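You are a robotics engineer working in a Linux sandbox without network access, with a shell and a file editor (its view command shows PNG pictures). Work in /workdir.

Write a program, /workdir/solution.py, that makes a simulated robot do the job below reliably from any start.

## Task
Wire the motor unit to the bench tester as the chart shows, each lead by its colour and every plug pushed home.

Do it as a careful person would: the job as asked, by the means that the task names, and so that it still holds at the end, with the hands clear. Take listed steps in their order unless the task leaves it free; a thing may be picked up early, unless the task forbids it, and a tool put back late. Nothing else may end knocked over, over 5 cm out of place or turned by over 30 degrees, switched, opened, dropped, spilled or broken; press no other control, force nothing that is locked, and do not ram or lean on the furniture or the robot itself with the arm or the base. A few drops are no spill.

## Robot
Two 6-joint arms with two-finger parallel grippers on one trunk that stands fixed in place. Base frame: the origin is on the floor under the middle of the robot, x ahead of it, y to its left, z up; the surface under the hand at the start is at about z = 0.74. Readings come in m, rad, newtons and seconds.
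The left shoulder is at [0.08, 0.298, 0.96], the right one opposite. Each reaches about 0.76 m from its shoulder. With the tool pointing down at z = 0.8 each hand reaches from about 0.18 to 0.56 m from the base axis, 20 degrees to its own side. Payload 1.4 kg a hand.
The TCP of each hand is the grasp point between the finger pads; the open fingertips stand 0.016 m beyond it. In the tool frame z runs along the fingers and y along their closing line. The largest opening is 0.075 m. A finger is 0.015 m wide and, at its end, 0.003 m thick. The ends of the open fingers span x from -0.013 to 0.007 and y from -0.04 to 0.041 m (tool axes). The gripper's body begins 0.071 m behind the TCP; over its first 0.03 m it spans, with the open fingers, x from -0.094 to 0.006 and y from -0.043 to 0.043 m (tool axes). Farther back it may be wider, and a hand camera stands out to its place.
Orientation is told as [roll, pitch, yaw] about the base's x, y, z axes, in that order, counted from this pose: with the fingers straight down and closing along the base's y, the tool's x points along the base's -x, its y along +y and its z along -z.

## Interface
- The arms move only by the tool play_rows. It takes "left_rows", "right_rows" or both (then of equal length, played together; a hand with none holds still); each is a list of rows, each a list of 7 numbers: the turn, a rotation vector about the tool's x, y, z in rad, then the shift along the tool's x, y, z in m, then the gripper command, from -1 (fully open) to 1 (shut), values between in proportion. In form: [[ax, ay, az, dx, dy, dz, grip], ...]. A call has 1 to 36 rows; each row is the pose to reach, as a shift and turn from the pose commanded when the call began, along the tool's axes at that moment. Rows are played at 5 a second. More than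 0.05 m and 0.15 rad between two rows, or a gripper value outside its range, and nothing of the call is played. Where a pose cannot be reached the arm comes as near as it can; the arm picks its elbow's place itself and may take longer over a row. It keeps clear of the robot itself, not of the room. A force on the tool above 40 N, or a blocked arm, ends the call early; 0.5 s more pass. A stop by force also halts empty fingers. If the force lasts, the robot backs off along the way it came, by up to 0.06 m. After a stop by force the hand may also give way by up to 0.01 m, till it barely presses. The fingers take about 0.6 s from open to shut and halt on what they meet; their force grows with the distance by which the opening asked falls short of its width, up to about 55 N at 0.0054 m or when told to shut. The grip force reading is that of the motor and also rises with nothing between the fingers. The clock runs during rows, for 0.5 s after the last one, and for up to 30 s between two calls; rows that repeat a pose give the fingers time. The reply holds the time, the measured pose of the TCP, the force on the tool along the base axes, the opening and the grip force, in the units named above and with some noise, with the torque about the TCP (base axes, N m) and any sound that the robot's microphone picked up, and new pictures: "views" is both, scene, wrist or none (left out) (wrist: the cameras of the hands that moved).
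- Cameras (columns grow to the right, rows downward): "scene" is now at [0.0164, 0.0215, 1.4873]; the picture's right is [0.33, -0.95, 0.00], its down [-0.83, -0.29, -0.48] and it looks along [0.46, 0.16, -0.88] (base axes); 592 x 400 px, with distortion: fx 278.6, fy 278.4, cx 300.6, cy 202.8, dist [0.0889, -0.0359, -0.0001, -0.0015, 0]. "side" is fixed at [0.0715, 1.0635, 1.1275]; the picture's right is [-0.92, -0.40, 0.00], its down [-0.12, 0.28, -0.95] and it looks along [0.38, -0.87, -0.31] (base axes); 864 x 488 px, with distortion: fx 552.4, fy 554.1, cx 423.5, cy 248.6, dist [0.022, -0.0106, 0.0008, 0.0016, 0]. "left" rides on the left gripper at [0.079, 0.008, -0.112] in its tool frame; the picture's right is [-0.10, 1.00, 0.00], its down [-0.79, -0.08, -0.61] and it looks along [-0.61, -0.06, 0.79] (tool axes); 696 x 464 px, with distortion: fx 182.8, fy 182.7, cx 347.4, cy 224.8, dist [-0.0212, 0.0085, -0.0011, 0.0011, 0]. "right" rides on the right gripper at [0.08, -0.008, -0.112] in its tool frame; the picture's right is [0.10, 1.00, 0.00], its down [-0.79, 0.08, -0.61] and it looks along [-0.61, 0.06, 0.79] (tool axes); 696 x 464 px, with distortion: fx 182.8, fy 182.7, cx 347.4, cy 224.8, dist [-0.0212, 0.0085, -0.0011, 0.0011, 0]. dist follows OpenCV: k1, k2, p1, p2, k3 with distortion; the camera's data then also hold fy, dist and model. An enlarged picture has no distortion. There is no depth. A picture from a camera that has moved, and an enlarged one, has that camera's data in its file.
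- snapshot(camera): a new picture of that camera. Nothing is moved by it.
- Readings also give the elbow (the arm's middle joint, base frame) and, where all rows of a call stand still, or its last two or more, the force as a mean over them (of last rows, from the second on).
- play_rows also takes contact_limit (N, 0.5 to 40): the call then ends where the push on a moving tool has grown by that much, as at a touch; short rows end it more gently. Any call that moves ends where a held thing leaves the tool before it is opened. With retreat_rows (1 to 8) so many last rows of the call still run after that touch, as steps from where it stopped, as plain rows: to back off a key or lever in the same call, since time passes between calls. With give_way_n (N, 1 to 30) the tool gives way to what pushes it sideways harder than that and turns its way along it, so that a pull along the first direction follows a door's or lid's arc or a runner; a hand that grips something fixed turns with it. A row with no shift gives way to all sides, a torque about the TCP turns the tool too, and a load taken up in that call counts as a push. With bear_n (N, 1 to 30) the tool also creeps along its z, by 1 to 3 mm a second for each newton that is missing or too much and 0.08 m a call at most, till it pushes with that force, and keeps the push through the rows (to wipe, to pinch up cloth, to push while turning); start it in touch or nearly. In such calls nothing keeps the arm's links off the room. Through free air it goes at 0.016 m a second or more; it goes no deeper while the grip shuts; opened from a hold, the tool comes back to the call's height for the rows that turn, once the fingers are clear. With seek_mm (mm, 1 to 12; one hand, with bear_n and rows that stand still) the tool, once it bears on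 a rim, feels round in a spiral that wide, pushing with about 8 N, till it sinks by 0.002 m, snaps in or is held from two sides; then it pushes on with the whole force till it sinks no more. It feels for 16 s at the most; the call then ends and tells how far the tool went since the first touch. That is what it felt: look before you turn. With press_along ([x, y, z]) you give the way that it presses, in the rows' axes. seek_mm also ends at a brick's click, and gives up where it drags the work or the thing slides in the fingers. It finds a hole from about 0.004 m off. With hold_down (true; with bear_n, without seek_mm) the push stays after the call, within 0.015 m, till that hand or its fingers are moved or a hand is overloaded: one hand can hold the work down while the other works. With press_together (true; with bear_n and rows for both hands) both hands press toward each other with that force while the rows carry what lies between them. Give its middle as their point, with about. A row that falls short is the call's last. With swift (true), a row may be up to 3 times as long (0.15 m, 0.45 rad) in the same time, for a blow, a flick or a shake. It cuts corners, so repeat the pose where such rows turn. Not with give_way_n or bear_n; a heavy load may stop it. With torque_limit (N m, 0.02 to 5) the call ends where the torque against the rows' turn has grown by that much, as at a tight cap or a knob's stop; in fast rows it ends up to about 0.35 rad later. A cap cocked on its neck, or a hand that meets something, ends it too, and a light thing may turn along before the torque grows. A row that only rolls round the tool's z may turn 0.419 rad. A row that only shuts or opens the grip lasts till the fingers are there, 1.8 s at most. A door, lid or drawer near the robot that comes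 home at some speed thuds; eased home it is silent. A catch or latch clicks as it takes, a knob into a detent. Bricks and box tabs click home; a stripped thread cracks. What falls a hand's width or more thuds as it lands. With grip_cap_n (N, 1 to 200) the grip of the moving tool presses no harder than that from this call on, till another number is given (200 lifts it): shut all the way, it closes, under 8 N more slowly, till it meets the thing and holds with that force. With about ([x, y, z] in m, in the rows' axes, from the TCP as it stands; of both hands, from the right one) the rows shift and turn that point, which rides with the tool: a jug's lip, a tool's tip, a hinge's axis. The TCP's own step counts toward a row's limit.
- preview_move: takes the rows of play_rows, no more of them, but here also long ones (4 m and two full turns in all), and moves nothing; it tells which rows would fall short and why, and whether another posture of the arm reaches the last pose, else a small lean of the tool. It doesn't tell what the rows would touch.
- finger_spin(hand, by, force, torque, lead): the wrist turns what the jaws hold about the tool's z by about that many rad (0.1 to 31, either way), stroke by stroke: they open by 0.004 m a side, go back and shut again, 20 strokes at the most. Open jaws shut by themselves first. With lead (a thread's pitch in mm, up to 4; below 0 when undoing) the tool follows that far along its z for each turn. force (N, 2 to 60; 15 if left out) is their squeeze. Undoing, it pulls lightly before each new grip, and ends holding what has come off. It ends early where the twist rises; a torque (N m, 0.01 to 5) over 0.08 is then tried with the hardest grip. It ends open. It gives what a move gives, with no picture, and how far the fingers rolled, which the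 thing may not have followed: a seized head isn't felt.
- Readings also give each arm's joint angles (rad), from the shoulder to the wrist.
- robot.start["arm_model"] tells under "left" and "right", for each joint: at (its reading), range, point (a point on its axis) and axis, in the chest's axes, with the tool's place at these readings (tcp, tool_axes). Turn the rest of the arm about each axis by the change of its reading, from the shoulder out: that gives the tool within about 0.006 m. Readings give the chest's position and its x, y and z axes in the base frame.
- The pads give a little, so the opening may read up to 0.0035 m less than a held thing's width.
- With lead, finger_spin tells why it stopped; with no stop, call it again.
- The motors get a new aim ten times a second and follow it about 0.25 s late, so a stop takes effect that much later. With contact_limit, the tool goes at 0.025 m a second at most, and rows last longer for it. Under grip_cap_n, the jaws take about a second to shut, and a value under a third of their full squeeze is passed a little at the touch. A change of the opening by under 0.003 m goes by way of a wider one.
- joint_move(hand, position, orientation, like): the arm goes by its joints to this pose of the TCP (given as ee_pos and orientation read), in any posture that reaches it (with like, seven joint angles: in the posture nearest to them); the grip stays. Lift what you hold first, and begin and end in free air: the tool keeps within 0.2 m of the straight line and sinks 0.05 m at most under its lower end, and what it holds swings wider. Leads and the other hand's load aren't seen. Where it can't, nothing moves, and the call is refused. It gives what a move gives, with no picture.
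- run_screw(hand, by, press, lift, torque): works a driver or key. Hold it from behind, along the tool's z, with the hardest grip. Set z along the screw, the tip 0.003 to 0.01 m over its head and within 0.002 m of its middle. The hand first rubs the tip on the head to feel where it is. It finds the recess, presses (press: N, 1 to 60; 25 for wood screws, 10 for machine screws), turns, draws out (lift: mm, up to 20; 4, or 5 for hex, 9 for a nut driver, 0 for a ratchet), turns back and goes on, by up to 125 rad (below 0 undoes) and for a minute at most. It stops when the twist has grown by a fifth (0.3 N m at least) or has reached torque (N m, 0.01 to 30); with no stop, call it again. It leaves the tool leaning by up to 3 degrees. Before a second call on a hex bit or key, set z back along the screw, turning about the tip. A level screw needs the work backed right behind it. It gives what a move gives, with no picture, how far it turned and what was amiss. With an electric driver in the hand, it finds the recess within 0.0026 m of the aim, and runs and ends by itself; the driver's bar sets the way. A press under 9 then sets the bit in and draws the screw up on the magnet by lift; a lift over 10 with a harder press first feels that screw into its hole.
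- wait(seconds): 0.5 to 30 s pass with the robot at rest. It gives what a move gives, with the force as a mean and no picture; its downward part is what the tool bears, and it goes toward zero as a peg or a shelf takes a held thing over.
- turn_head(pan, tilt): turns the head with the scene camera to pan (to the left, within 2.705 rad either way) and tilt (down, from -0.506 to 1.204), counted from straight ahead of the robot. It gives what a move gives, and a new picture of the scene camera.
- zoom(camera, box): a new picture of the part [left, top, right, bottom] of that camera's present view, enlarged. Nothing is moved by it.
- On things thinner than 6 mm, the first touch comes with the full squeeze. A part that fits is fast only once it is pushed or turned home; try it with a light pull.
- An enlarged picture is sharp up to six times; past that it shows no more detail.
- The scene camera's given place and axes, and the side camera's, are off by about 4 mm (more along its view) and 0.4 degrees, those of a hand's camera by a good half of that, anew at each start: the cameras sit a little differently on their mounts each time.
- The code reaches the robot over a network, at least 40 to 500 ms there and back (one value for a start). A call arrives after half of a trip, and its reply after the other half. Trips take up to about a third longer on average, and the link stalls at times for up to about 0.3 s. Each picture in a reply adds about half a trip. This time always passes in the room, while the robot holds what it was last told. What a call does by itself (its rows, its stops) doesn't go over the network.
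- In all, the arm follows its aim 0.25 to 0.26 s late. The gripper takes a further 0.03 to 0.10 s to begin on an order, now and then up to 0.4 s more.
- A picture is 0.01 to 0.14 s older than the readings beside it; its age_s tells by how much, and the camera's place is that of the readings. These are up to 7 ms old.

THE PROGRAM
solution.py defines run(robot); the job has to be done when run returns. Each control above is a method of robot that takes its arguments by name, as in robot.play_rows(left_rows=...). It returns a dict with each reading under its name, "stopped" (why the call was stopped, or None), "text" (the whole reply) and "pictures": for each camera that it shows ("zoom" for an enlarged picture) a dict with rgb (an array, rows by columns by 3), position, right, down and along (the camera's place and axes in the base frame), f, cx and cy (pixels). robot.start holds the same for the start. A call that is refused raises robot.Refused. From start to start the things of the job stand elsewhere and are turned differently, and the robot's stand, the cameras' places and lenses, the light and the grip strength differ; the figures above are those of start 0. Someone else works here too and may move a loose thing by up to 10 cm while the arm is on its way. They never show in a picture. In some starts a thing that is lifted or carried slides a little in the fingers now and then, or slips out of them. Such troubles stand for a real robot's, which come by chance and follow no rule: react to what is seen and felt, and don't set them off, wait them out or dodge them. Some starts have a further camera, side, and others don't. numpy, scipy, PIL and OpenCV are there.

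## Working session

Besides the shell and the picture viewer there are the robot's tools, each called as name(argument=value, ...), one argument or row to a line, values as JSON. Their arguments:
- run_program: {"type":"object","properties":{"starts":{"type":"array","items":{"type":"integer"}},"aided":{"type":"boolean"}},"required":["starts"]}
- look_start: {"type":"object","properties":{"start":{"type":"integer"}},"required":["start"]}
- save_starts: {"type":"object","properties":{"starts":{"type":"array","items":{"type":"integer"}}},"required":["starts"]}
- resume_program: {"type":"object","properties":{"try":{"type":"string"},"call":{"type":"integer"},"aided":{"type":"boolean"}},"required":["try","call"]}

Start 0 reads:
time: 0.0
left_ee_pos: [0.2808, 0.2791, 1.0123]
left_orientation: [0.003, -0.003, -0.002]
left_force: [-1.4, -0.2, 0.0]
left_torque: [-0.01, -0.02, 0.03]
left_grip_width: 0.075
left_grip_force: 0.0
left_joint angles: [0.082, -0.021, 0.0, 1.719, 1.442, 1.574, 0.079]
left_elbow: [0.074, 0.2989, 1.224]
right_ee_pos: [0.3974, -0.3012, 0.8848]
right_orientation: [-0.003, 0.005, 0.003]
right_force: [-0.8, -1.0, 0.4]
right_torque: [-0.02, 0.0, 0.05]
right_grip_width: 0.075
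right_grip_force: 0.1
right_joint angles: [0.0, 0.473, 0.0, 1.62, 1.054, 1.574, -0.005]
right_elbow: [0.1999, -0.2996, 1.195]
chest position: [0.0001, 0.0001, 0.96]
chest axes: [[1.0, 0.0, 0.0], [0.0, 1.0, 0.0], [0.0, 0.0, 1.0]]
head pan, tilt: [0.332, 1.065]
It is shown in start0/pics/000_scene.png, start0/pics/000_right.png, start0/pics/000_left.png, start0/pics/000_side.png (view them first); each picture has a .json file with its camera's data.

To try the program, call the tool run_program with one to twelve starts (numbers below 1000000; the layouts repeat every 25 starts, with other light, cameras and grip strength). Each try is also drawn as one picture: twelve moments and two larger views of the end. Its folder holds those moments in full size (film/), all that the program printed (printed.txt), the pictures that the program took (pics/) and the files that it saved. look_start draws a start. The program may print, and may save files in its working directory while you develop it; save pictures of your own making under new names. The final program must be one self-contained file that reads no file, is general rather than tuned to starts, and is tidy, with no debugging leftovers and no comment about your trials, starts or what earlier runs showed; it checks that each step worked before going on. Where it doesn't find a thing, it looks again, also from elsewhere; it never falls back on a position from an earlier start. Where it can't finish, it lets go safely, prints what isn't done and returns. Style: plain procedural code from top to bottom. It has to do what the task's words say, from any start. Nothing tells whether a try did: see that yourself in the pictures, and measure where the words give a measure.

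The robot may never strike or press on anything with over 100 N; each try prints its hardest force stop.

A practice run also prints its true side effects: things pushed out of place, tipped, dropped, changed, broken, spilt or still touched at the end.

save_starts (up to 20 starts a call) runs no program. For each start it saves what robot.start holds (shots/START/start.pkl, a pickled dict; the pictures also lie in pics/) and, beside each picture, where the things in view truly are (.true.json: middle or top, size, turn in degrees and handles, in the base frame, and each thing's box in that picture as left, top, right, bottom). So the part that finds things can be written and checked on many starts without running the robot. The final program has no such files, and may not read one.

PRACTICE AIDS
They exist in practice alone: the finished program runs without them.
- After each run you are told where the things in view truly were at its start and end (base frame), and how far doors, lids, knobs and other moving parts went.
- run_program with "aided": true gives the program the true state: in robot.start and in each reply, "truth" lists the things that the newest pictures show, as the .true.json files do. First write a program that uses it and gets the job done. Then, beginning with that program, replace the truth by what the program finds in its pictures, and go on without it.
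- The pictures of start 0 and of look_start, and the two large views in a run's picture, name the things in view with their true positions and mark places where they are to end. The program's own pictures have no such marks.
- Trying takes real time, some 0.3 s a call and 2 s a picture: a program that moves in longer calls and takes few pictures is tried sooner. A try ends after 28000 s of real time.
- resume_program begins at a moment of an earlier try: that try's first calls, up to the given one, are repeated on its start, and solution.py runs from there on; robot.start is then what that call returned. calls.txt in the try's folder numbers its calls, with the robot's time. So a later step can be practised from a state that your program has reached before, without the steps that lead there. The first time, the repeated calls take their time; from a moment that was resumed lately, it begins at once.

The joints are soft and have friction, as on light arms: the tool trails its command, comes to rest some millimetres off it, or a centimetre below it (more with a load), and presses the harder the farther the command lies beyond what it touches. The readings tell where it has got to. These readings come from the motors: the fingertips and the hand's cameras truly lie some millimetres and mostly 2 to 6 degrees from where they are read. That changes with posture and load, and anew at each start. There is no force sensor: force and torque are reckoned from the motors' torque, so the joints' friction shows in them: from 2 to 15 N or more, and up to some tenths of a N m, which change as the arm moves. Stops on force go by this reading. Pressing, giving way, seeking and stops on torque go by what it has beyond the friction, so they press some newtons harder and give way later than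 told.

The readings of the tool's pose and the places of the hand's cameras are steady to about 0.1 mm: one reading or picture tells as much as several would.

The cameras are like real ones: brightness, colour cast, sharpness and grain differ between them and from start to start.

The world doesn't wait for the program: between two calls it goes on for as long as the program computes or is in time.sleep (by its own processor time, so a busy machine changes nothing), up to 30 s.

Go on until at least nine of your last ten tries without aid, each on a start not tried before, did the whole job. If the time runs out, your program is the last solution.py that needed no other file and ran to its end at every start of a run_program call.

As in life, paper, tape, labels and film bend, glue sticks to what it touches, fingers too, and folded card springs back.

```bash
cd /workdir; ls -laR . | head -50; cat start0/pics/*.json; nproc; free -g; python3 -c "import cv2, scipy, numpy; print(cv2.__version__, scipy.__version__, numpy.__version__)"; pip list 2>/dev/null
```

```text
.:
total 16
drwxr-xr-x  4 agent agent 4096 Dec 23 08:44 .
drwxr-xr-x 22 root  root  4096 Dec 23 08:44 ..
drwxr-xr-x  2 agent agent 4096 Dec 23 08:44 pics
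drwxr-xr-x  3 agent agent 4096 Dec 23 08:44 start0

./pics:
total 8
drwxr-xr-x 2 agent agent 4096 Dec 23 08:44 .
drwxr-xr-x 4 agent agent 4096 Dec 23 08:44 ..

./start0:
total 12
drwxr-xr-x 3 agent agent 4096 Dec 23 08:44 .
drwxr-xr-x 4 agent agent 4096 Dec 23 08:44 ..
drwxr-xr-x 2 agent agent 4096 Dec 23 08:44 pics

./start0/pics:
total 1700
drwxr-xr-x 2 agent agent   4096 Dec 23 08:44 .
drwxr-xr-x 3 agent agent   4096 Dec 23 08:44 ..
-rw-r--r-- 1 agent agent    275 Jan  1  1970 000_left.json
-rw-r--r-- 1 agent agent 385012 Jan  1  1970 000_left.png
-rw-r--r-- 1 agent agent    279 Jan  1  1970 000_right.json
-rw-r--r-- 1 agent agent 403524 Jan  1  1970 000_right.png
-rw-r--r-- 1 agent agent    277 Jan  1  1970 000_scene.json
-rw-r--r-- 1 agent agent 384276 Jan  1  1970 000_scene.png
-rw-r--r-- 1 agent agent    275 Jan  1  1970 000_side.json
-rw-r--r-- 1 agent agent 540216 Jan  1  1970 000_side.png
{"position": [0.2008, 0.2863, 1.1239], "right": [0.1003, 0.995, 0.003], "down": [0.7844, -0.0809, 0.615], "along": [0.6121, -0.0593, -0.7886], "f": 182.8, "cx": 347.4, "cy": 224.8, "fy": 182.7, "dist": [-0.0212, 0.0085, -0.0011, 0.0011, 0], "model": "radial", "age_s": 0.031}{"position": [0.3177, -0.3088, 0.9976], "right": [-0.1012, 0.9948, -0.0038], "down": [0.7894, 0.0826, 0.6084], "along": [0.6055, 0.0586, -0.7937], "f": 182.8, "cx": 347.4, "cy": 224.8, "fy": 182.7, "dist": [-0.0212, 0.0085, -0.0011, 0.0011, 0], "model": "radial", "age_s": 0.037}{"position": [0.0164, 0.0215, 1.4873], "right": [0.3258, -0.9454, 0.0], "down": [-0.8272, -0.2851, -0.4842], "along": [0.4577, 0.1577, -0.875], "f": 278.6, "cx": 300.6, "cy": 202.8, "fy": 278.4, "dist": [0.0889, -0.0359, -0.0001, -0.0015, 0], "model": "radial", "age_s": 0.029}{"position": [0.0715, 1.0635, 1.1275], "right": [-0.9162,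 -0.4006, 0.0], "down": [-0.1233, 0.282, -0.9514], "along": [0.3812, -0.8718, -0.3078], "f": 552.4, "cx": 423.5, "cy": 248.6, "fy": 554.1, "dist": [0.022, -0.0106, 0.0008, 0.0016, 0], "model": "radial", "age_s": 0.086}2
               total        used        free      shared  buff/cache   available
Mem:               3           0           3           0           0           3
Swap:              0           0           0
4.12.0 1.16.1 2.3.5
```

View /workdir/start0/pics/000_scene.png

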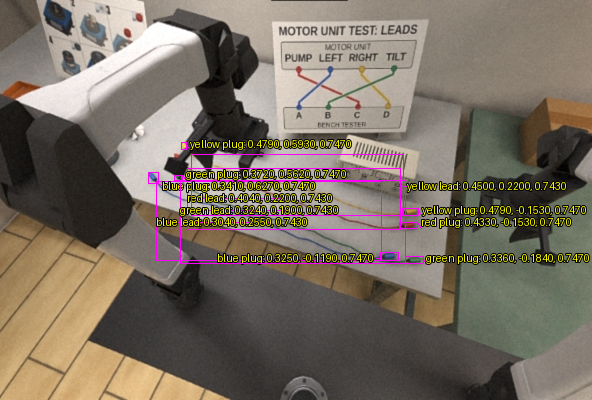

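View /workdir/start0/pics/000_right.png

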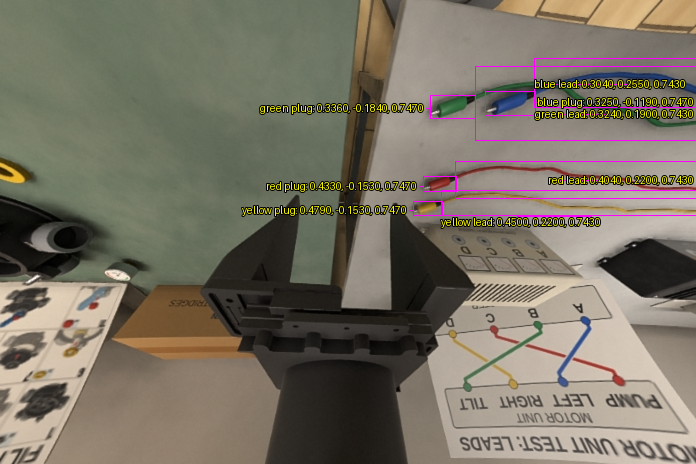

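View /workdir/start0/pics/000_left.png

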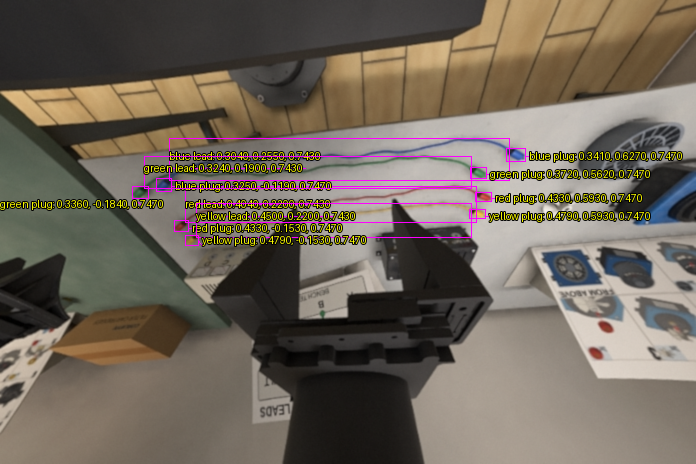

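View /workdir/start0/pics/000_side.png

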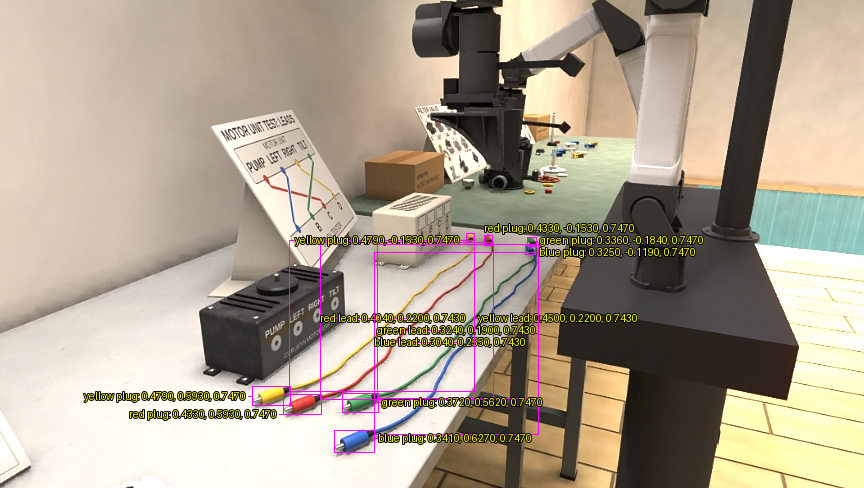

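save_starts(
  starts=[0,1,2,3,4,5,6,7,8,9,10,11,12,13,14,15,16,17,18,19],
)

```text
shots/0: start.pkl, pics/000_scene.true.json, pics/000_right.true.json, pics/000_left.true.json, pics/000_side.true.json
shots/1: start.pkl, pics/000_scene.true.json, pics/000_right.true.json, pics/000_left.true.json, pics/000_side.true.json
shots/2: start.pkl, pics/000_scene.true.json, pics/000_right.true.json, pics/000_left.true.json, pics/000_side.true.json
shots/3: start.pkl, pics/000_scene.true.json, pics/000_right.true.json, pics/000_left.true.json, pics/000_side.true.json
shots/4: start.pkl, pics/000_scene.true.json, pics/000_right.true.json, pics/000_left.true.json, pics/000_side.true.json
shots/5: start.pkl, pics/000_scene.true.json, pics/000_right.true.json, pics/000_left.true.json, pics/000_side.true.json
shots/6: start.pkl, pics/000_scene.true.json, pics/000_right.true.json, pics/000_left.true.json, pics/000_side.true.json
shots/7: start.pkl, pics/000_scene.true.json, pics/000_right.true.json, pics/000_left.true.json, pics/000_side.true.json
shots/8: start.pkl, pics/000_scene.true.json, pics/000_right.true.json, pics/000_left.true.json, pics/000_side.true.json
shots/9: start.pkl, pics/000_scene.true.json, pics/000_right.true.json, pics/000_left.true.json, pics/000_side.true.json
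shots/10: start.pkl, pics/000_scene.true.json, pics/000_right.true.json, pics/000_left.true.json, pics/000_side.true.json
shots/11: start.pkl, pics/000_scene.true.json, pics/000_right.true.json, pics/000_left.true.json, pics/000_side.true.json
shots/12: start.pkl, pics/000_scene.true.json, pics/000_right.true.json, pics/000_left.true.json, pics/000_side.true.json
shots/13: start.pkl, pics/000_scene.true.json, pics/000_right.true.json, pics/000_left.true.json, pics/000_side.true.json
shots/14: start.pkl, pics/000_scene.true.json, pics/000_right.true.json, pics/000_left.true.json, pics/000_side.true.json
shots/15: start.pkl, pics/000_scene.true.json, pics/000_right.true.json, pics/000_left.true.json, pics/000_side.true.json
shots/16: start.pkl, pics/000_scene.true.json, pics/000_right.true.json, pics/000_left.true.json, pics/000_side.true.json
shots/17: start.pkl, pics/000_scene.true.json, pics/000_right.true.json, pics/000_left.true.json, pics/000_side.true.json
shots/18: start.pkl, pics/000_scene.true.json, pics/000_right.true.json, pics/000_left.true.json, pics/000_side.true.json
shots/19: start.pkl, pics/000_scene.true.json, pics/000_right.true.json, pics/000_left.true.json, pics/000_side.true.json
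```

save_starts(
  starts=[20,21,22,23,24],
)

```text
shots/20: start.pkl, pics/000_scene.true.json, pics/000_right.true.json, pics/000_left.true.json, pics/000_side.true.json
shots/21: start.pkl, pics/000_scene.true.json, pics/000_right.true.json, pics/000_left.true.json, pics/000_side.true.json
shots/22: start.pkl, pics/000_scene.true.json, pics/000_right.true.json, pics/000_left.true.json, pics/000_side.true.json
shots/23: start.pkl, pics/000_scene.true.json, pics/000_right.true.json, pics/000_left.true.json, pics/000_side.true.json
shots/24: start.pkl, pics/000_scene.true.json, pics/000_right.true.json, pics/000_left.true.json, pics/000_side.true.json
```

```bash
cd /workdir; ls -R shots/0; for f in shots/0/pics/*.true.json; do echo $f; cat $f; echo; done; python3 -c "
import pickle
s=pickle.load(open('shots/0/start.pkl','rb'))
for k,v in s.items():
    if k=='pictures':
        for c,p in v.items(): print(c,{a:(b.shape if a=='rgb' else b) for a,b in p.items()})
    else: print(k,v)
"
```

```text
shots/0:
pics
start.pkl

shots/0/pics:
000_left.json
000_left.png
000_left.true.json
000_right.json
000_right.png
000_right.true.json
000_scene.json
000_scene.png
000_scene.true.json
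000_side.json
000_side.png
000_side.true.json
shots/0/pics/000_left.true.json
{"time_s": 0.0, "things": [{"name": "red lead", "centre": [0.404, 0.22, 0.743], "corners": [[0.422, -0.133, 0.747], [0.422, -0.133, 0.747], [0.422, 0.573, 0.747], [0.422, 0.573, 0.747]], "top_z": 0.747, "box": [185, 186, 476, 222]}, {"name": "red plug", "centre": [0.433, 0.593, 0.747], "size": [0.015, 0.015, 0.046], "yaw": -28.0, "tilt": 90, "foot_top_z": [0.737, 0.757], "box": [475, 192, 491, 201]}, {"name": "red plug", "centre": [0.433, -0.153, 0.747], "size": [0.015, 0.015, 0.046], "yaw": -152.0, "tilt": 90, "foot_top_z": [0.737, 0.757], "box": [174, 220, 188, 231]}, {"name": "blue lead", "centre": [0.304, 0.255, 0.743], "corners": [[0.315, -0.099, 0.748], [0.315, -0.099, 0.748], [0.329, 0.607, 0.747], [0.329, 0.607, 0.747]], "top_z": 0.748, "box": [169, 138, 509, 180]}, {"name": "blue plug", "centre": [0.341, 0.627, 0.747], "size": [0.015, 0.015, 0.046], "yaw": -29.0, "tilt": 90, "foot_top_z": [0.737, 0.757], "box": [506, 148, 525, 161]}, {"name": "blue plug", "centre": [0.325, -0.119, 0.747], "size": [0.015, 0.015, 0.046], "yaw": -152.0, "tilt": 88, "foot_top_z": [0.737, 0.758], "box": [156, 178, 171, 191]}, {"name": "yellow lead", "centre": [0.45, 0.22, 0.743], "corners": [[0.468, -0.133, 0.747], [0.468, -0.133, 0.747], [0.468, 0.573, 0.747], [0.468, 0.573, 0.747]], "top_z": 0.747, "box": [196, 203, 471, 237]}, {"name": "yellow plug", "centre": [0.479, 0.593, 0.747], "size": [0.015, 0.015, 0.046], "yaw": -28.0, "tilt": 90, "foot_top_z": [0.737, 0.757], "box": [469, 209, 485, 218]}, {"name": "yellow plug", "centre": [0.479, -0.153, 0.747], "size": [0.015, 0.015, 0.046], "yaw": -152.0, "tilt": 90, "foot_top_z": [0.737, 0.757], "box": [185, 235, 198, 245]}, {"name": "green lead", "centre": [0.324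, 0.19, 0.743], "corners": [[0.326, -0.163, 0.747], [0.36, 0.542, 0.747], [0.36, 0.542, 0.747], [0.326, -0.163, 0.747]], "top_z": 0.747, "box": [144, 156, 471, 188]}, {"name": "green plug", "centre": [0.372, 0.562, 0.747], "size": [0.015, 0.015, 0.046], "yaw": -31.0, "tilt": 90, "foot_top_z": [0.737, 0.757], "box": [470, 167, 486, 178]}, {"name": "green plug", "centre": [0.336, -0.184, 0.747], "size": [0.015, 0.015, 0.046], "yaw": -155.0, "tilt": 90, "foot_top_z": [0.737, 0.757], "box": [132, 186, 148, 198]}]}
shots/0/pics/000_right.true.json
{"time_s": 0.0, "things": [{"name": "red lead", "centre": [0.404, 0.22, 0.743], "corners": [[0.422, -0.133, 0.747], [0.422, -0.133, 0.747], [0.422, 0.573, 0.747], [0.422, 0.573, 0.747]], "top_z": 0.747, "box": [455, 161, 743, 198]}, {"name": "red plug", "centre": [0.433, 0.593, 0.747], "size": [0.015, 0.015, 0.046], "yaw": -28.0, "tilt": 90, "foot_top_z": [0.737, 0.757]}, {"name": "red plug", "centre": [0.433, -0.153, 0.747], "size": [0.015, 0.015, 0.046], "yaw": -152.0, "tilt": 90, "foot_top_z": [0.737, 0.757], "box": [423, 176, 456, 191]}, {"name": "blue lead", "centre": [0.304, 0.255, 0.743], "corners": [[0.315, -0.099, 0.748], [0.315, -0.099, 0.748], [0.329, 0.607, 0.747], [0.329, 0.607, 0.747]], "top_z": 0.748, "box": [534, 58, 755, 107]}, {"name": "blue plug", "centre": [0.341, 0.627, 0.747], "size": [0.015, 0.015, 0.046], "yaw": -29.0, "tilt": 90, "foot_top_z": [0.737, 0.757]}, {"name": "blue plug", "centre": [0.325, -0.119, 0.747], "size": [0.015, 0.015, 0.046], "yaw": -152.0, "tilt": 88, "foot_top_z": [0.737, 0.758], "box": [485, 91, 535, 115]}, {"name": "yellow lead", "centre": [0.45, 0.22, 0.743], "corners": [[0.468, -0.133, 0.747], [0.468, -0.133, 0.747], [0.468, 0.573, 0.747], [0.468, 0.573, 0.747]], "top_z": 0.747, "box":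 [441, 190, 741, 215]}, {"name": "yellow plug", "centre": [0.479, 0.593, 0.747], "size": [0.015, 0.015, 0.046], "yaw": -28.0, "tilt": 90, "foot_top_z": [0.737, 0.757]}, {"name": "yellow plug", "centre": [0.479, -0.153, 0.747], "size": [0.015, 0.015, 0.046], "yaw": -152.0, "tilt": 90, "foot_top_z": [0.737, 0.757], "box": [413, 201, 442, 215]}, {"name": "green lead", "centre": [0.324, 0.19, 0.743], "corners": [[0.326, -0.163, 0.747], [0.36, 0.542, 0.747], [0.36, 0.542, 0.747], [0.326, -0.163, 0.747]], "top_z": 0.747, "box": [475, 66, 754, 140]}, {"name": "green plug", "centre": [0.372, 0.562, 0.747], "size": [0.015, 0.015, 0.046], "yaw": -31.0, "tilt": 90, "foot_top_z": [0.737, 0.757]}, {"name": "green plug", "centre": [0.336, -0.184, 0.747], "size": [0.015, 0.015, 0.046], "yaw": -155.0, "tilt": 90, "foot_top_z": [0.737, 0.757], "box": [430, 95, 475, 118]}]}
shots/0/pics/000_scene.true.json
{"time_s": 0.0, "things": [{"name": "red lead", "centre": [0.404, 0.22, 0.743], "corners": [[0.422, -0.133, 0.747], [0.422, -0.133, 0.747], [0.422, 0.573, 0.747], [0.422, 0.573, 0.747]], "top_z": 0.747, "box": [187, 168, 400, 229]}, {"name": "red plug", "centre": [0.433, 0.593, 0.747], "size": [0.015, 0.015, 0.046], "yaw": -28.0, "tilt": 90, "foot_top_z": [0.737, 0.757]}, {"name": "red plug", "centre": [0.433, -0.153, 0.747], "size": [0.015, 0.015, 0.046], "yaw": -152.0, "tilt": 90, "foot_top_z": [0.737, 0.757], "box": [399, 222, 417, 228]}, {"name": "blue lead", "centre": [0.304, 0.255, 0.743], "corners": [[0.315, -0.099, 0.748], [0.315, -0.099, 0.748], [0.329, 0.607, 0.747], [0.329, 0.607, 0.747]], "top_z": 0.748, "box": [156, 181, 381, 260]}, {"name": "blue plug", "centre": [0.341, 0.627, 0.747], "size": [0.015, 0.015, 0.046], "yaw": -29.0, "tilt": 90, "foot_top_z": [0.737, 0.757], "box":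 [148, 172, 158, 183]}, {"name": "blue plug", "centre": [0.325, -0.119, 0.747], "size": [0.015, 0.015, 0.046], "yaw": -152.0, "tilt": 88, "foot_top_z": [0.737, 0.758], "box": [380, 252, 398, 260]}, {"name": "yellow lead", "centre": [0.45, 0.22, 0.743], "corners": [[0.468, -0.133, 0.747], [0.468, -0.133, 0.747], [0.468, 0.573, 0.747], [0.468, 0.573, 0.747]], "top_z": 0.747, "box": [191, 154, 403, 215]}, {"name": "yellow plug", "centre": [0.479, 0.593, 0.747], "size": [0.015, 0.015, 0.046], "yaw": -28.0, "tilt": 90, "foot_top_z": [0.737, 0.757], "box": [181, 142, 186, 149]}, {"name": "yellow plug", "centre": [0.479, -0.153, 0.747], "size": [0.015, 0.015, 0.046], "yaw": -152.0, "tilt": 90, "foot_top_z": [0.737, 0.757], "box": [402, 208, 418, 215]}, {"name": "green lead", "centre": [0.324, 0.19, 0.743], "corners": [[0.326, -0.163, 0.747], [0.36, 0.542, 0.747], [0.36, 0.542, 0.747], [0.326, -0.163, 0.747]], "top_z": 0.747, "box": [180, 180, 405, 263]}, {"name": "green plug", "centre": [0.372, 0.562, 0.747], "size": [0.015, 0.015, 0.046], "yaw": -31.0, "tilt": 90, "foot_top_z": [0.737, 0.757], "box": [174, 175, 182, 180]}, {"name": "green plug", "centre": [0.336, -0.184, 0.747], "size": [0.015, 0.015, 0.046], "yaw": -155.0, "tilt": 90, "foot_top_z": [0.737, 0.757], "box": [405, 256, 423, 263]}]}
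shots/0/pics/000_side.true.json
{"time_s": 0.0, "things": [{"name": "red lead", "centre": [0.404, 0.22, 0.743], "corners": [[0.422, -0.133, 0.747], [0.422, -0.133, 0.747], [0.422, 0.573, 0.747], [0.422, 0.573, 0.747]], "top_z": 0.747, "box": [320, 242, 493, 399]}, {"name": "red plug", "centre": [0.433, 0.593, 0.747], "size": [0.015, 0.015, 0.046], "yaw": -28.0, "tilt": 90, "foot_top_z": [0.737, 0.757], "box": [283, 394, 321, 414]}, {"name": "red plug", "centre": [0.433, -0.153, 0.747], "size": [0.015, 0.015, 0.046], "yaw": -152.0, "tilt": 90, "foot_top_z": [0.737, 0.757], "box": [484, 235, 492, 245]}, {"name": "blue lead", "centre": [0.304, 0.255, 0.743], "corners": [[0.315, -0.099, 0.748], [0.315, -0.099, 0.748], [0.329, 0.607, 0.747], [0.329, 0.607, 0.747]], "top_z": 0.748, "box": [374, 252, 538, 434]}, {"name": "blue plug", "centre": [0.341, 0.627, 0.747], "size": [0.015, 0.015, 0.046], "yaw": -29.0, "tilt": 90, "foot_top_z": [0.737, 0.757], "box": [334, 430, 374, 452]}, {"name": "blue plug", "centre": [0.325, -0.119, 0.747], "size": [0.015, 0.015, 0.046], "yaw": -152.0, "tilt": 88, "foot_top_z": [0.737, 0.758], "box": [525, 245, 535, 254]}, {"name": "yellow lead", "centre": [0.45, 0.22, 0.743], "corners": [[0.468, -0.133, 0.747], [0.468, -0.133, 0.747], [0.468, 0.573, 0.747], [0.468, 0.573, 0.747]], "top_z": 0.747, "box": [289, 240, 474, 391]}, {"name": "yellow plug", "centre": [0.479, 0.593, 0.747], "size": [0.015, 0.015, 0.046], "yaw": -28.0, "tilt": 90, "foot_top_z": [0.737, 0.757], "box": [252, 386, 290, 405]}, {"name": "yellow plug", "centre": [0.479, -0.153, 0.747], "size": [0.015, 0.015, 0.046], "yaw": -152.0, "tilt": 90, "foot_top_z": [0.737, 0.757], "box": [466, 233, 474, 242]}, {"name": "green lead", "centre": [0.324, 0.19, 0.743], "corners": [[0.326, -0.163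, 0.747], [0.36, 0.542, 0.747], [0.36, 0.542, 0.747], [0.326, -0.163, 0.747]], "top_z": 0.747, "box": [377, 244, 538, 398]}, {"name": "green plug", "centre": [0.372, 0.562, 0.747], "size": [0.015, 0.015, 0.046], "yaw": -31.0, "tilt": 90, "foot_top_z": [0.737, 0.757], "box": [342, 393, 378, 412]}, {"name": "green plug", "centre": [0.336, -0.184, 0.747], "size": [0.015, 0.015, 0.046], "yaw": -155.0, "tilt": 90, "foot_top_z": [0.737, 0.757], "box": [527, 237, 536, 246]}]}
stopped None
text time: 0.0
left_ee_pos: [0.2808, 0.2791, 1.0123]
left_orientation: [0.003, -0.003, -0.002]
left_force: [-1.4, -0.2, 0.0]
left_torque: [-0.01, -0.02, 0.03]
left_grip_width: 0.075
left_grip_force: 0.0
left_joint angles: [0.082, -0.021, 0.0, 1.719, 1.442, 1.574, 0.079]
left_elbow: [0.074, 0.2989, 1.224]
right_ee_pos: [0.3974, -0.3012, 0.8848]
right_orientation: [-0.003, 0.005, 0.003]
right_force: [-0.8, -1.0, 0.4]
right_torque: [-0.02, 0.0, 0.05]
right_grip_width: 0.075
right_grip_force: 0.1
right_joint angles: [0.0, 0.473, 0.0, 1.62, 1.054, 1.574, -0.005]
right_elbow: [0.1999, -0.2996, 1.195]
chest position: [0.0001, 0.0001, 0.96]
chest axes: [[1.0, 0.0, 0.0], [0.0, 1.0, 0.0], [0.0, 0.0, 1.0]]
head pan, tilt: [0.332, 1.065]
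time 0.0
left_ee_pos [0.2808, 0.2791, 1.0123]
left_orientation [0.003, -0.003, -0.002]
left_force [-1.4, -0.2, 0.0]
left_torque [-0.01, -0.02, 0.03]
left_grip_width 0.075
left_grip_force 0.0
left_joint angles [0.082, -0.021, 0.0, 1.719, 1.442, 1.574, 0.079]
left_elbow [0.074, 0.2989, 1.224]
right_ee_pos [0.3974, -0.3012, 0.8848]
right_orientation [-0.003, 0.005, 0.003]
right_force [-0.8, -1.0, 0.4]
right_torque [-0.02, 0.0, 0.05]
right_grip_width 0.075
right_grip_force 0.1
right_joint angles [0.0, 0.473, 0.0, 1.62, 1.054, 1.574, -0.005]
right_elbow [0.1999, -0.2996, 1.195]
chest position [0.0001, 0.0001, 0.96]
chest axes [[1.0, 0.0, 0.0], [0.0, 1.0, 0.0], [0.0, 0.0, 1.0]]
head pan, tilt [0.332, 1.065]
scene {'position': array([0.0164, 0.0215, 1.4873]), 'right': array([ 0.3258, -0.9454,  0.    ]), 'down': array([-0.8272, -0.2851, -0.4842]), 'along': array([ 0.4577,  0.1577, -0.875 ]), 'f': 278.6, 'cx': 300.6, 'cy': 202.8, 'fy': 278.4, 'dist': array([ 0.0889, -0.0359, -0.0001, -0.0015,  0.    ]), 'model': 'radial', 'age_s': 0.029, 'rgb': (400, 592, 3)}
right {'position': array([ 0.3177, -0.3088,  0.9976]), 'right': array([-0.1012,  0.9948, -0.0038]), 'down': array([0.7894, 0.0826, 0.6084]), 'along': array([ 0.6055,  0.0586, -0.7937]), 'f': 182.8, 'cx': 347.4, 'cy': 224.8, 'fy': 182.7, 'dist': array([-0.0212,  0.0085, -0.0011,  0.0011,  0.    ]), 'model': 'radial', 'age_s': 0.037, 'rgb': (464, 696, 3)}
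left {'position': array([0.2008, 0.2863, 1.1239]), 'right': array([0.1003, 0.995 , 0.003 ]), 'down': array([ 0.7844, -0.0809,  0.615 ]), 'along': array([ 0.6121, -0.0593, -0.7886]), 'f': 182.8, 'cx': 347.4, 'cy': 224.8, 'fy': 182.7, 'dist': array([-0.0212,  0.0085, -0.0011,  0.0011,  0.    ]), 'model': 'radial', 'age_s': 0.031, 'rgb': (464, 696, 3)}
side {'position': array([0.0715, 1.0635, 1.1275]), 'right': array([-0.9162, -0.4006,  0.    ]), 'down': array([-0.1233,  0.282 , -0.9514]), 'along': array([ 0.3812, -0.8718, -0.3078]), 'f': 552.4, 'cx': 423.5, 'cy': 248.6, 'fy': 554.1, 'dist': array([ 0.022 , -0.0106,  0.0008,  0.0016,  0.    ]), 'model': 'radial', 'age_s': 0.086, 'rgb': (488, 864, 3)}
arm_model {'left': {'at': [0.08116, -0.02164, 0.0, 1.7188, 1.44112, 1.57411, 0.07871], 'range': [[-2.58309, 3.01942], [-1.53589, 2.05949], [0.0, 0.0], [0.03491, 3.05433], [-1.53589, 1.53589], [0.03491, 3.10669], [-2.05949, 2.05949]], 'point': [[0.06, 0.3, -0.0409], [0.0799, 0.2984, 0.0], [0.0799, 0.2984, 0.0], [0.0742, 0.2988, 0.2639], [0.324, 0.2785, 0.2926], [0.3636, 0.2753, 0.2187], [0.3244, 0.2786, 0.1833]], 'axis': [[0.0, 0.0, -1.0], [0.0811, 0.9967, 0.0], [0.0, 0.0, 0.0], [0.0811, 0.9967, 0.0], [0.0811, 0.9967, 0.0], [0.9967, -0.0811, 0.0032], [-0.0034, -0.0031, 1.0]], 'slides': [False, False, False, False, False, False, False], 'tcp': [0.2808, 0.2791, 0.0521], 'tool_axes': [[-1.0, 0.0025, -0.0034], [0.0025, 1.0, 0.0031], [0.0034, 0.0031, -1.0]]}, 'right': {'at': [-0.0007, 0.47316, 0.0, 1.61967, 1.05348, 1.57446, -0.00471], 'range': [[-2.58309, 3.01942], [-1.53589, 2.05949], [0.0, 0.0], [0.03491, 3.05433], [-1.53589, 1.53589], [0.03491, 3.10669], [-2.05949, 2.05949]], 'point': [[0.06, -0.3, -0.0409], [0.08, -0.3, 0.0], [0.08, -0.3, 0.0], [0.2003, -0.3001, 0.235], [0.4426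, -0.3002, 0.1649], [0.4817, -0.3003, 0.0907], [0.4421, -0.3004, 0.0556]], 'axis': [[0.0, 0.0, 1.0], [0.0007, 1.0, 0.0], [0.0, 0.0, 0.0], [0.0007, 1.0, 0.0], [0.0007, 1.0, 0.0], [-1.0, 0.0007, 0.0046], [-0.0046, -0.0037, -1.0]], 'slides': [False, False, False, False, False, False, False], 'tcp': [0.3975, -0.3011, -0.0752], 'tool_axes': [[-1.0, -0.004, 0.0046], [-0.004, 1.0, -0.0037], [-0.0046, -0.0037, -1.0]]}}
```

```bash
cd /workdir; mkdir -p tmp; python3 -c "
import pickle,cv2,numpy as np
ims=[]
for i in range(25):
    s=pickle.load(open(f'shots/{i}/start.pkl','rb'))
    im=s['pictures']['scene']['rgb'][:,:,::-1].copy()
    print(i,im.shape,list(s['pictures']),s['left_ee_pos'],s['right_ee_pos'],s['head pan, tilt'],s['chest position'],s['pictures']['scene']['f'],s['pictures']['left']['f'],s['pictures']['left']['rgb'].shape)
    im=cv2.resize(im,(592,400))
    cv2.putText(im,str(i),(5,25),0,1,(0,0,255),2)
    ims.append(im)
for k in range(3):
    g=ims[k*9:(k+1)*9]
    while len(g)<9: g.append(np.zeros_like(ims[0]))
    cv2.imwrite(f'tmp/m{k}.png',np.vstack([np.hstack(g[r*3:r*3+3]) for r in range(3)]))
"
```

```text
0 (400, 592, 3) ['scene', 'right', 'left', 'side'] [0.2808, 0.2791, 1.0123] [0.3974, -0.3012, 0.8848] [0.332, 1.065] [0.0001, 0.0001, 0.96] 278.6 182.8 (464, 696, 3)
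1 (400, 592, 3) ['scene', 'right', 'left', 'side'] [0.2916, 0.1649, 1.0119] [0.2677, -0.0532, 1.0123] [0.096, 1.051] [0.0, -0.0, 0.9602] 229.5 182.8 (464, 696, 3)
2 (400, 592, 3) ['scene', 'right', 'left', 'side'] [0.3132, 0.3037, 1.0122] [0.2694, -0.0459, 1.0124] [0.408, 1.166] [-0.0, -0.0001, 0.9601] 263.8 182.8 (464, 696, 3)
3 (400, 592, 3) ['scene', 'right', 'left', 'side'] [0.2504, 0.4689, 1.0135] [0.2539, -0.1028, 1.012] [0.117, 1.04] [0.0001, -0.0002, 0.9599] 235.3 182.8 (464, 696, 3)
4 (400, 592, 3) ['scene', 'right', 'left', 'side'] [0.3125, 0.2434, 1.012] [0.2713, -0.0287, 1.0123] [0.311, 1.152] [-0.0, -0.0001, 0.9602] 273.1 182.8 (464, 696, 3)
5 (400, 592, 3) ['scene', 'right', 'left', 'side'] [0.268, 0.4475, 1.01] [0.2538, -0.1027, 1.0123] [-0.082, 1.162] [-0.0, 0.0002, 0.96] 233.7 182.8 (464, 696, 3)
6 (400, 592, 3) ['scene', 'right', 'left', 'side'] [0.2922, 0.2651, 1.0121] [0.3995, -0.2988, 0.8843] [0.459, 1.082] [0.0002, 0.0003, 0.96] 237.9 182.8 (464, 696, 3)
7 (400, 592, 3) ['scene', 'right', 'left', 'side'] [0.289, 0.1665, 1.0123] [0.2692, -0.0518, 1.0122] [0.274, 1.086] [0.0, -0.0, 0.9599] 238.7 182.8 (464, 696, 3)
8 (400, 592, 3) ['scene', 'right', 'left', 'side'] [0.3224, 0.2716, 1.0122] [0.3992, -0.299, 0.8844] [0.264, 1.131] [0.0, 0.0, 0.9599] 260.9 182.8 (464, 696, 3)
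9 (400, 592, 3) ['scene', 'right', 'left', 'side'] [0.3169, 0.3062, 1.0121] [0.4, -0.2992, 0.8845] [0.339, 0.997] [-0.0002, -0.0001, 0.9601] 302.6 182.8 (464, 696, 3)
10 (400, 592, 3) ['scene', 'right', 'left', 'side'] [0.3083, 0.1279, 1.0123] [0.2586, -0.0911, 1.0123] [0.056, 1.04] [0.0001, -0.0001, 0.96] 269.4 182.8 (464, 696, 3)
11 (400, 592, 3) ['scene', 'right', 'left', 'side'] [0.2796, 0.1844, 1.012] [0.2695, -0.0474, 1.012] [0.265, 1.129] [0.0001, 0.0, 0.9598] 243.0 182.8 (464, 696, 3)
12 (400, 592, 3) ['scene', 'right', 'left', 'side'] [0.2557, 0.0954, 1.0124] [0.3059, -0.1369, 1.0123] [0.054, 1.025] [0.0001, -0.0003, 0.96] 277.2 182.8 (464, 696, 3)
13 (400, 592, 3) ['scene', 'right', 'left', 'side'] [0.3167, 0.2357, 1.0122] [0.2696, -0.0494, 1.0122] [0.213, 1.056] [-0.0001, 0.0002, 0.9598] 247.6 182.8 (464, 696, 3)
14 (400, 592, 3) ['scene', 'right', 'left', 'side'] [0.2965, 0.3813, 1.012] [0.3997, -0.3014, 0.8845] [0.482, 1.201] [-0.0001, 0.0, 0.9601] 262.4 182.8 (464, 696, 3)
15 (400, 592, 3) ['scene', 'right', 'left', 'side'] [0.2789, 0.2815, 1.0118] [0.3997, -0.3015, 0.8846] [0.539, 1.035] [-0.0001, 0.0002, 0.9601] 257.8 182.8 (464, 696, 3)
16 (400, 592, 3) ['scene', 'right', 'left', 'side'] [0.2537, 0.1034, 1.0118] [0.2641, -0.0678, 1.0124] [0.147, 1.129] [-0.0001, 0.0, 0.9601] 273.6 182.8 (464, 696, 3)
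17 (400, 592, 3) ['scene', 'right', 'left', 'side'] [0.269, 0.4478, 1.0107] [0.302, -0.1417, 1.0126] [0.077, 1.028] [0.0001, -0.0001, 0.96] 251.6 182.8 (464, 696, 3)
18 (400, 592, 3) ['scene', 'right', 'left', 'side'] [0.2653, 0.0627, 1.0124] [0.3042, -0.1347, 1.0127] [0.063, 1.038] [-0.0002, -0.0001, 0.96] 253.7 182.8 (464, 696, 3)
19 (400, 592, 3) ['scene', 'right', 'left', 'side'] [0.2845, 0.276, 1.0341] [0.2704, -0.0376, 1.0124] [0.333, 1.093] [-0.0001, 0.0, 0.96] 238.1 182.8 (464, 696, 3)
20 (400, 592, 3) ['scene', 'right', 'left', 'side'] [0.305, 0.4034, 1.0123] [0.3996, -0.301, 0.8847] [0.576, 1.07] [0.0001, 0.0, 0.96] 255.6 182.8 (464, 696, 3)
21 (400, 592, 3) ['scene', 'right', 'left', 'side'] [0.2733, 0.2849, 1.0119] [0.3989, -0.2989, 0.8845] [0.394, 1.145] [-0.0002, -0.0001, 0.9599] 294.6 182.8 (464, 696, 3)
22 (400, 592, 3) ['scene', 'right', 'left', 'side'] [0.2894, 0.1695, 1.012] [0.2564, -0.0961, 1.0121] [0.042, 1.077] [0.0001, 0.0001, 0.9599] 229.5 182.8 (464, 696, 3)
23 (400, 592, 3) ['scene', 'right', 'left', 'side'] [0.2727, 0.2871, 1.0119] [0.4, -0.3014, 0.8846] [0.175, 1.082] [-0.0, -0.0, 0.9601] 234.6 182.8 (464, 696, 3)
24 (400, 592, 3) ['scene', 'right', 'left', 'side'] [0.2946, 0.1601, 1.0119] [0.2671, -0.0553, 1.0127] [0.096, 1.059] [0.0, -0.0001, 0.9599] 229.5 182.8 (464, 696, 3)
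```

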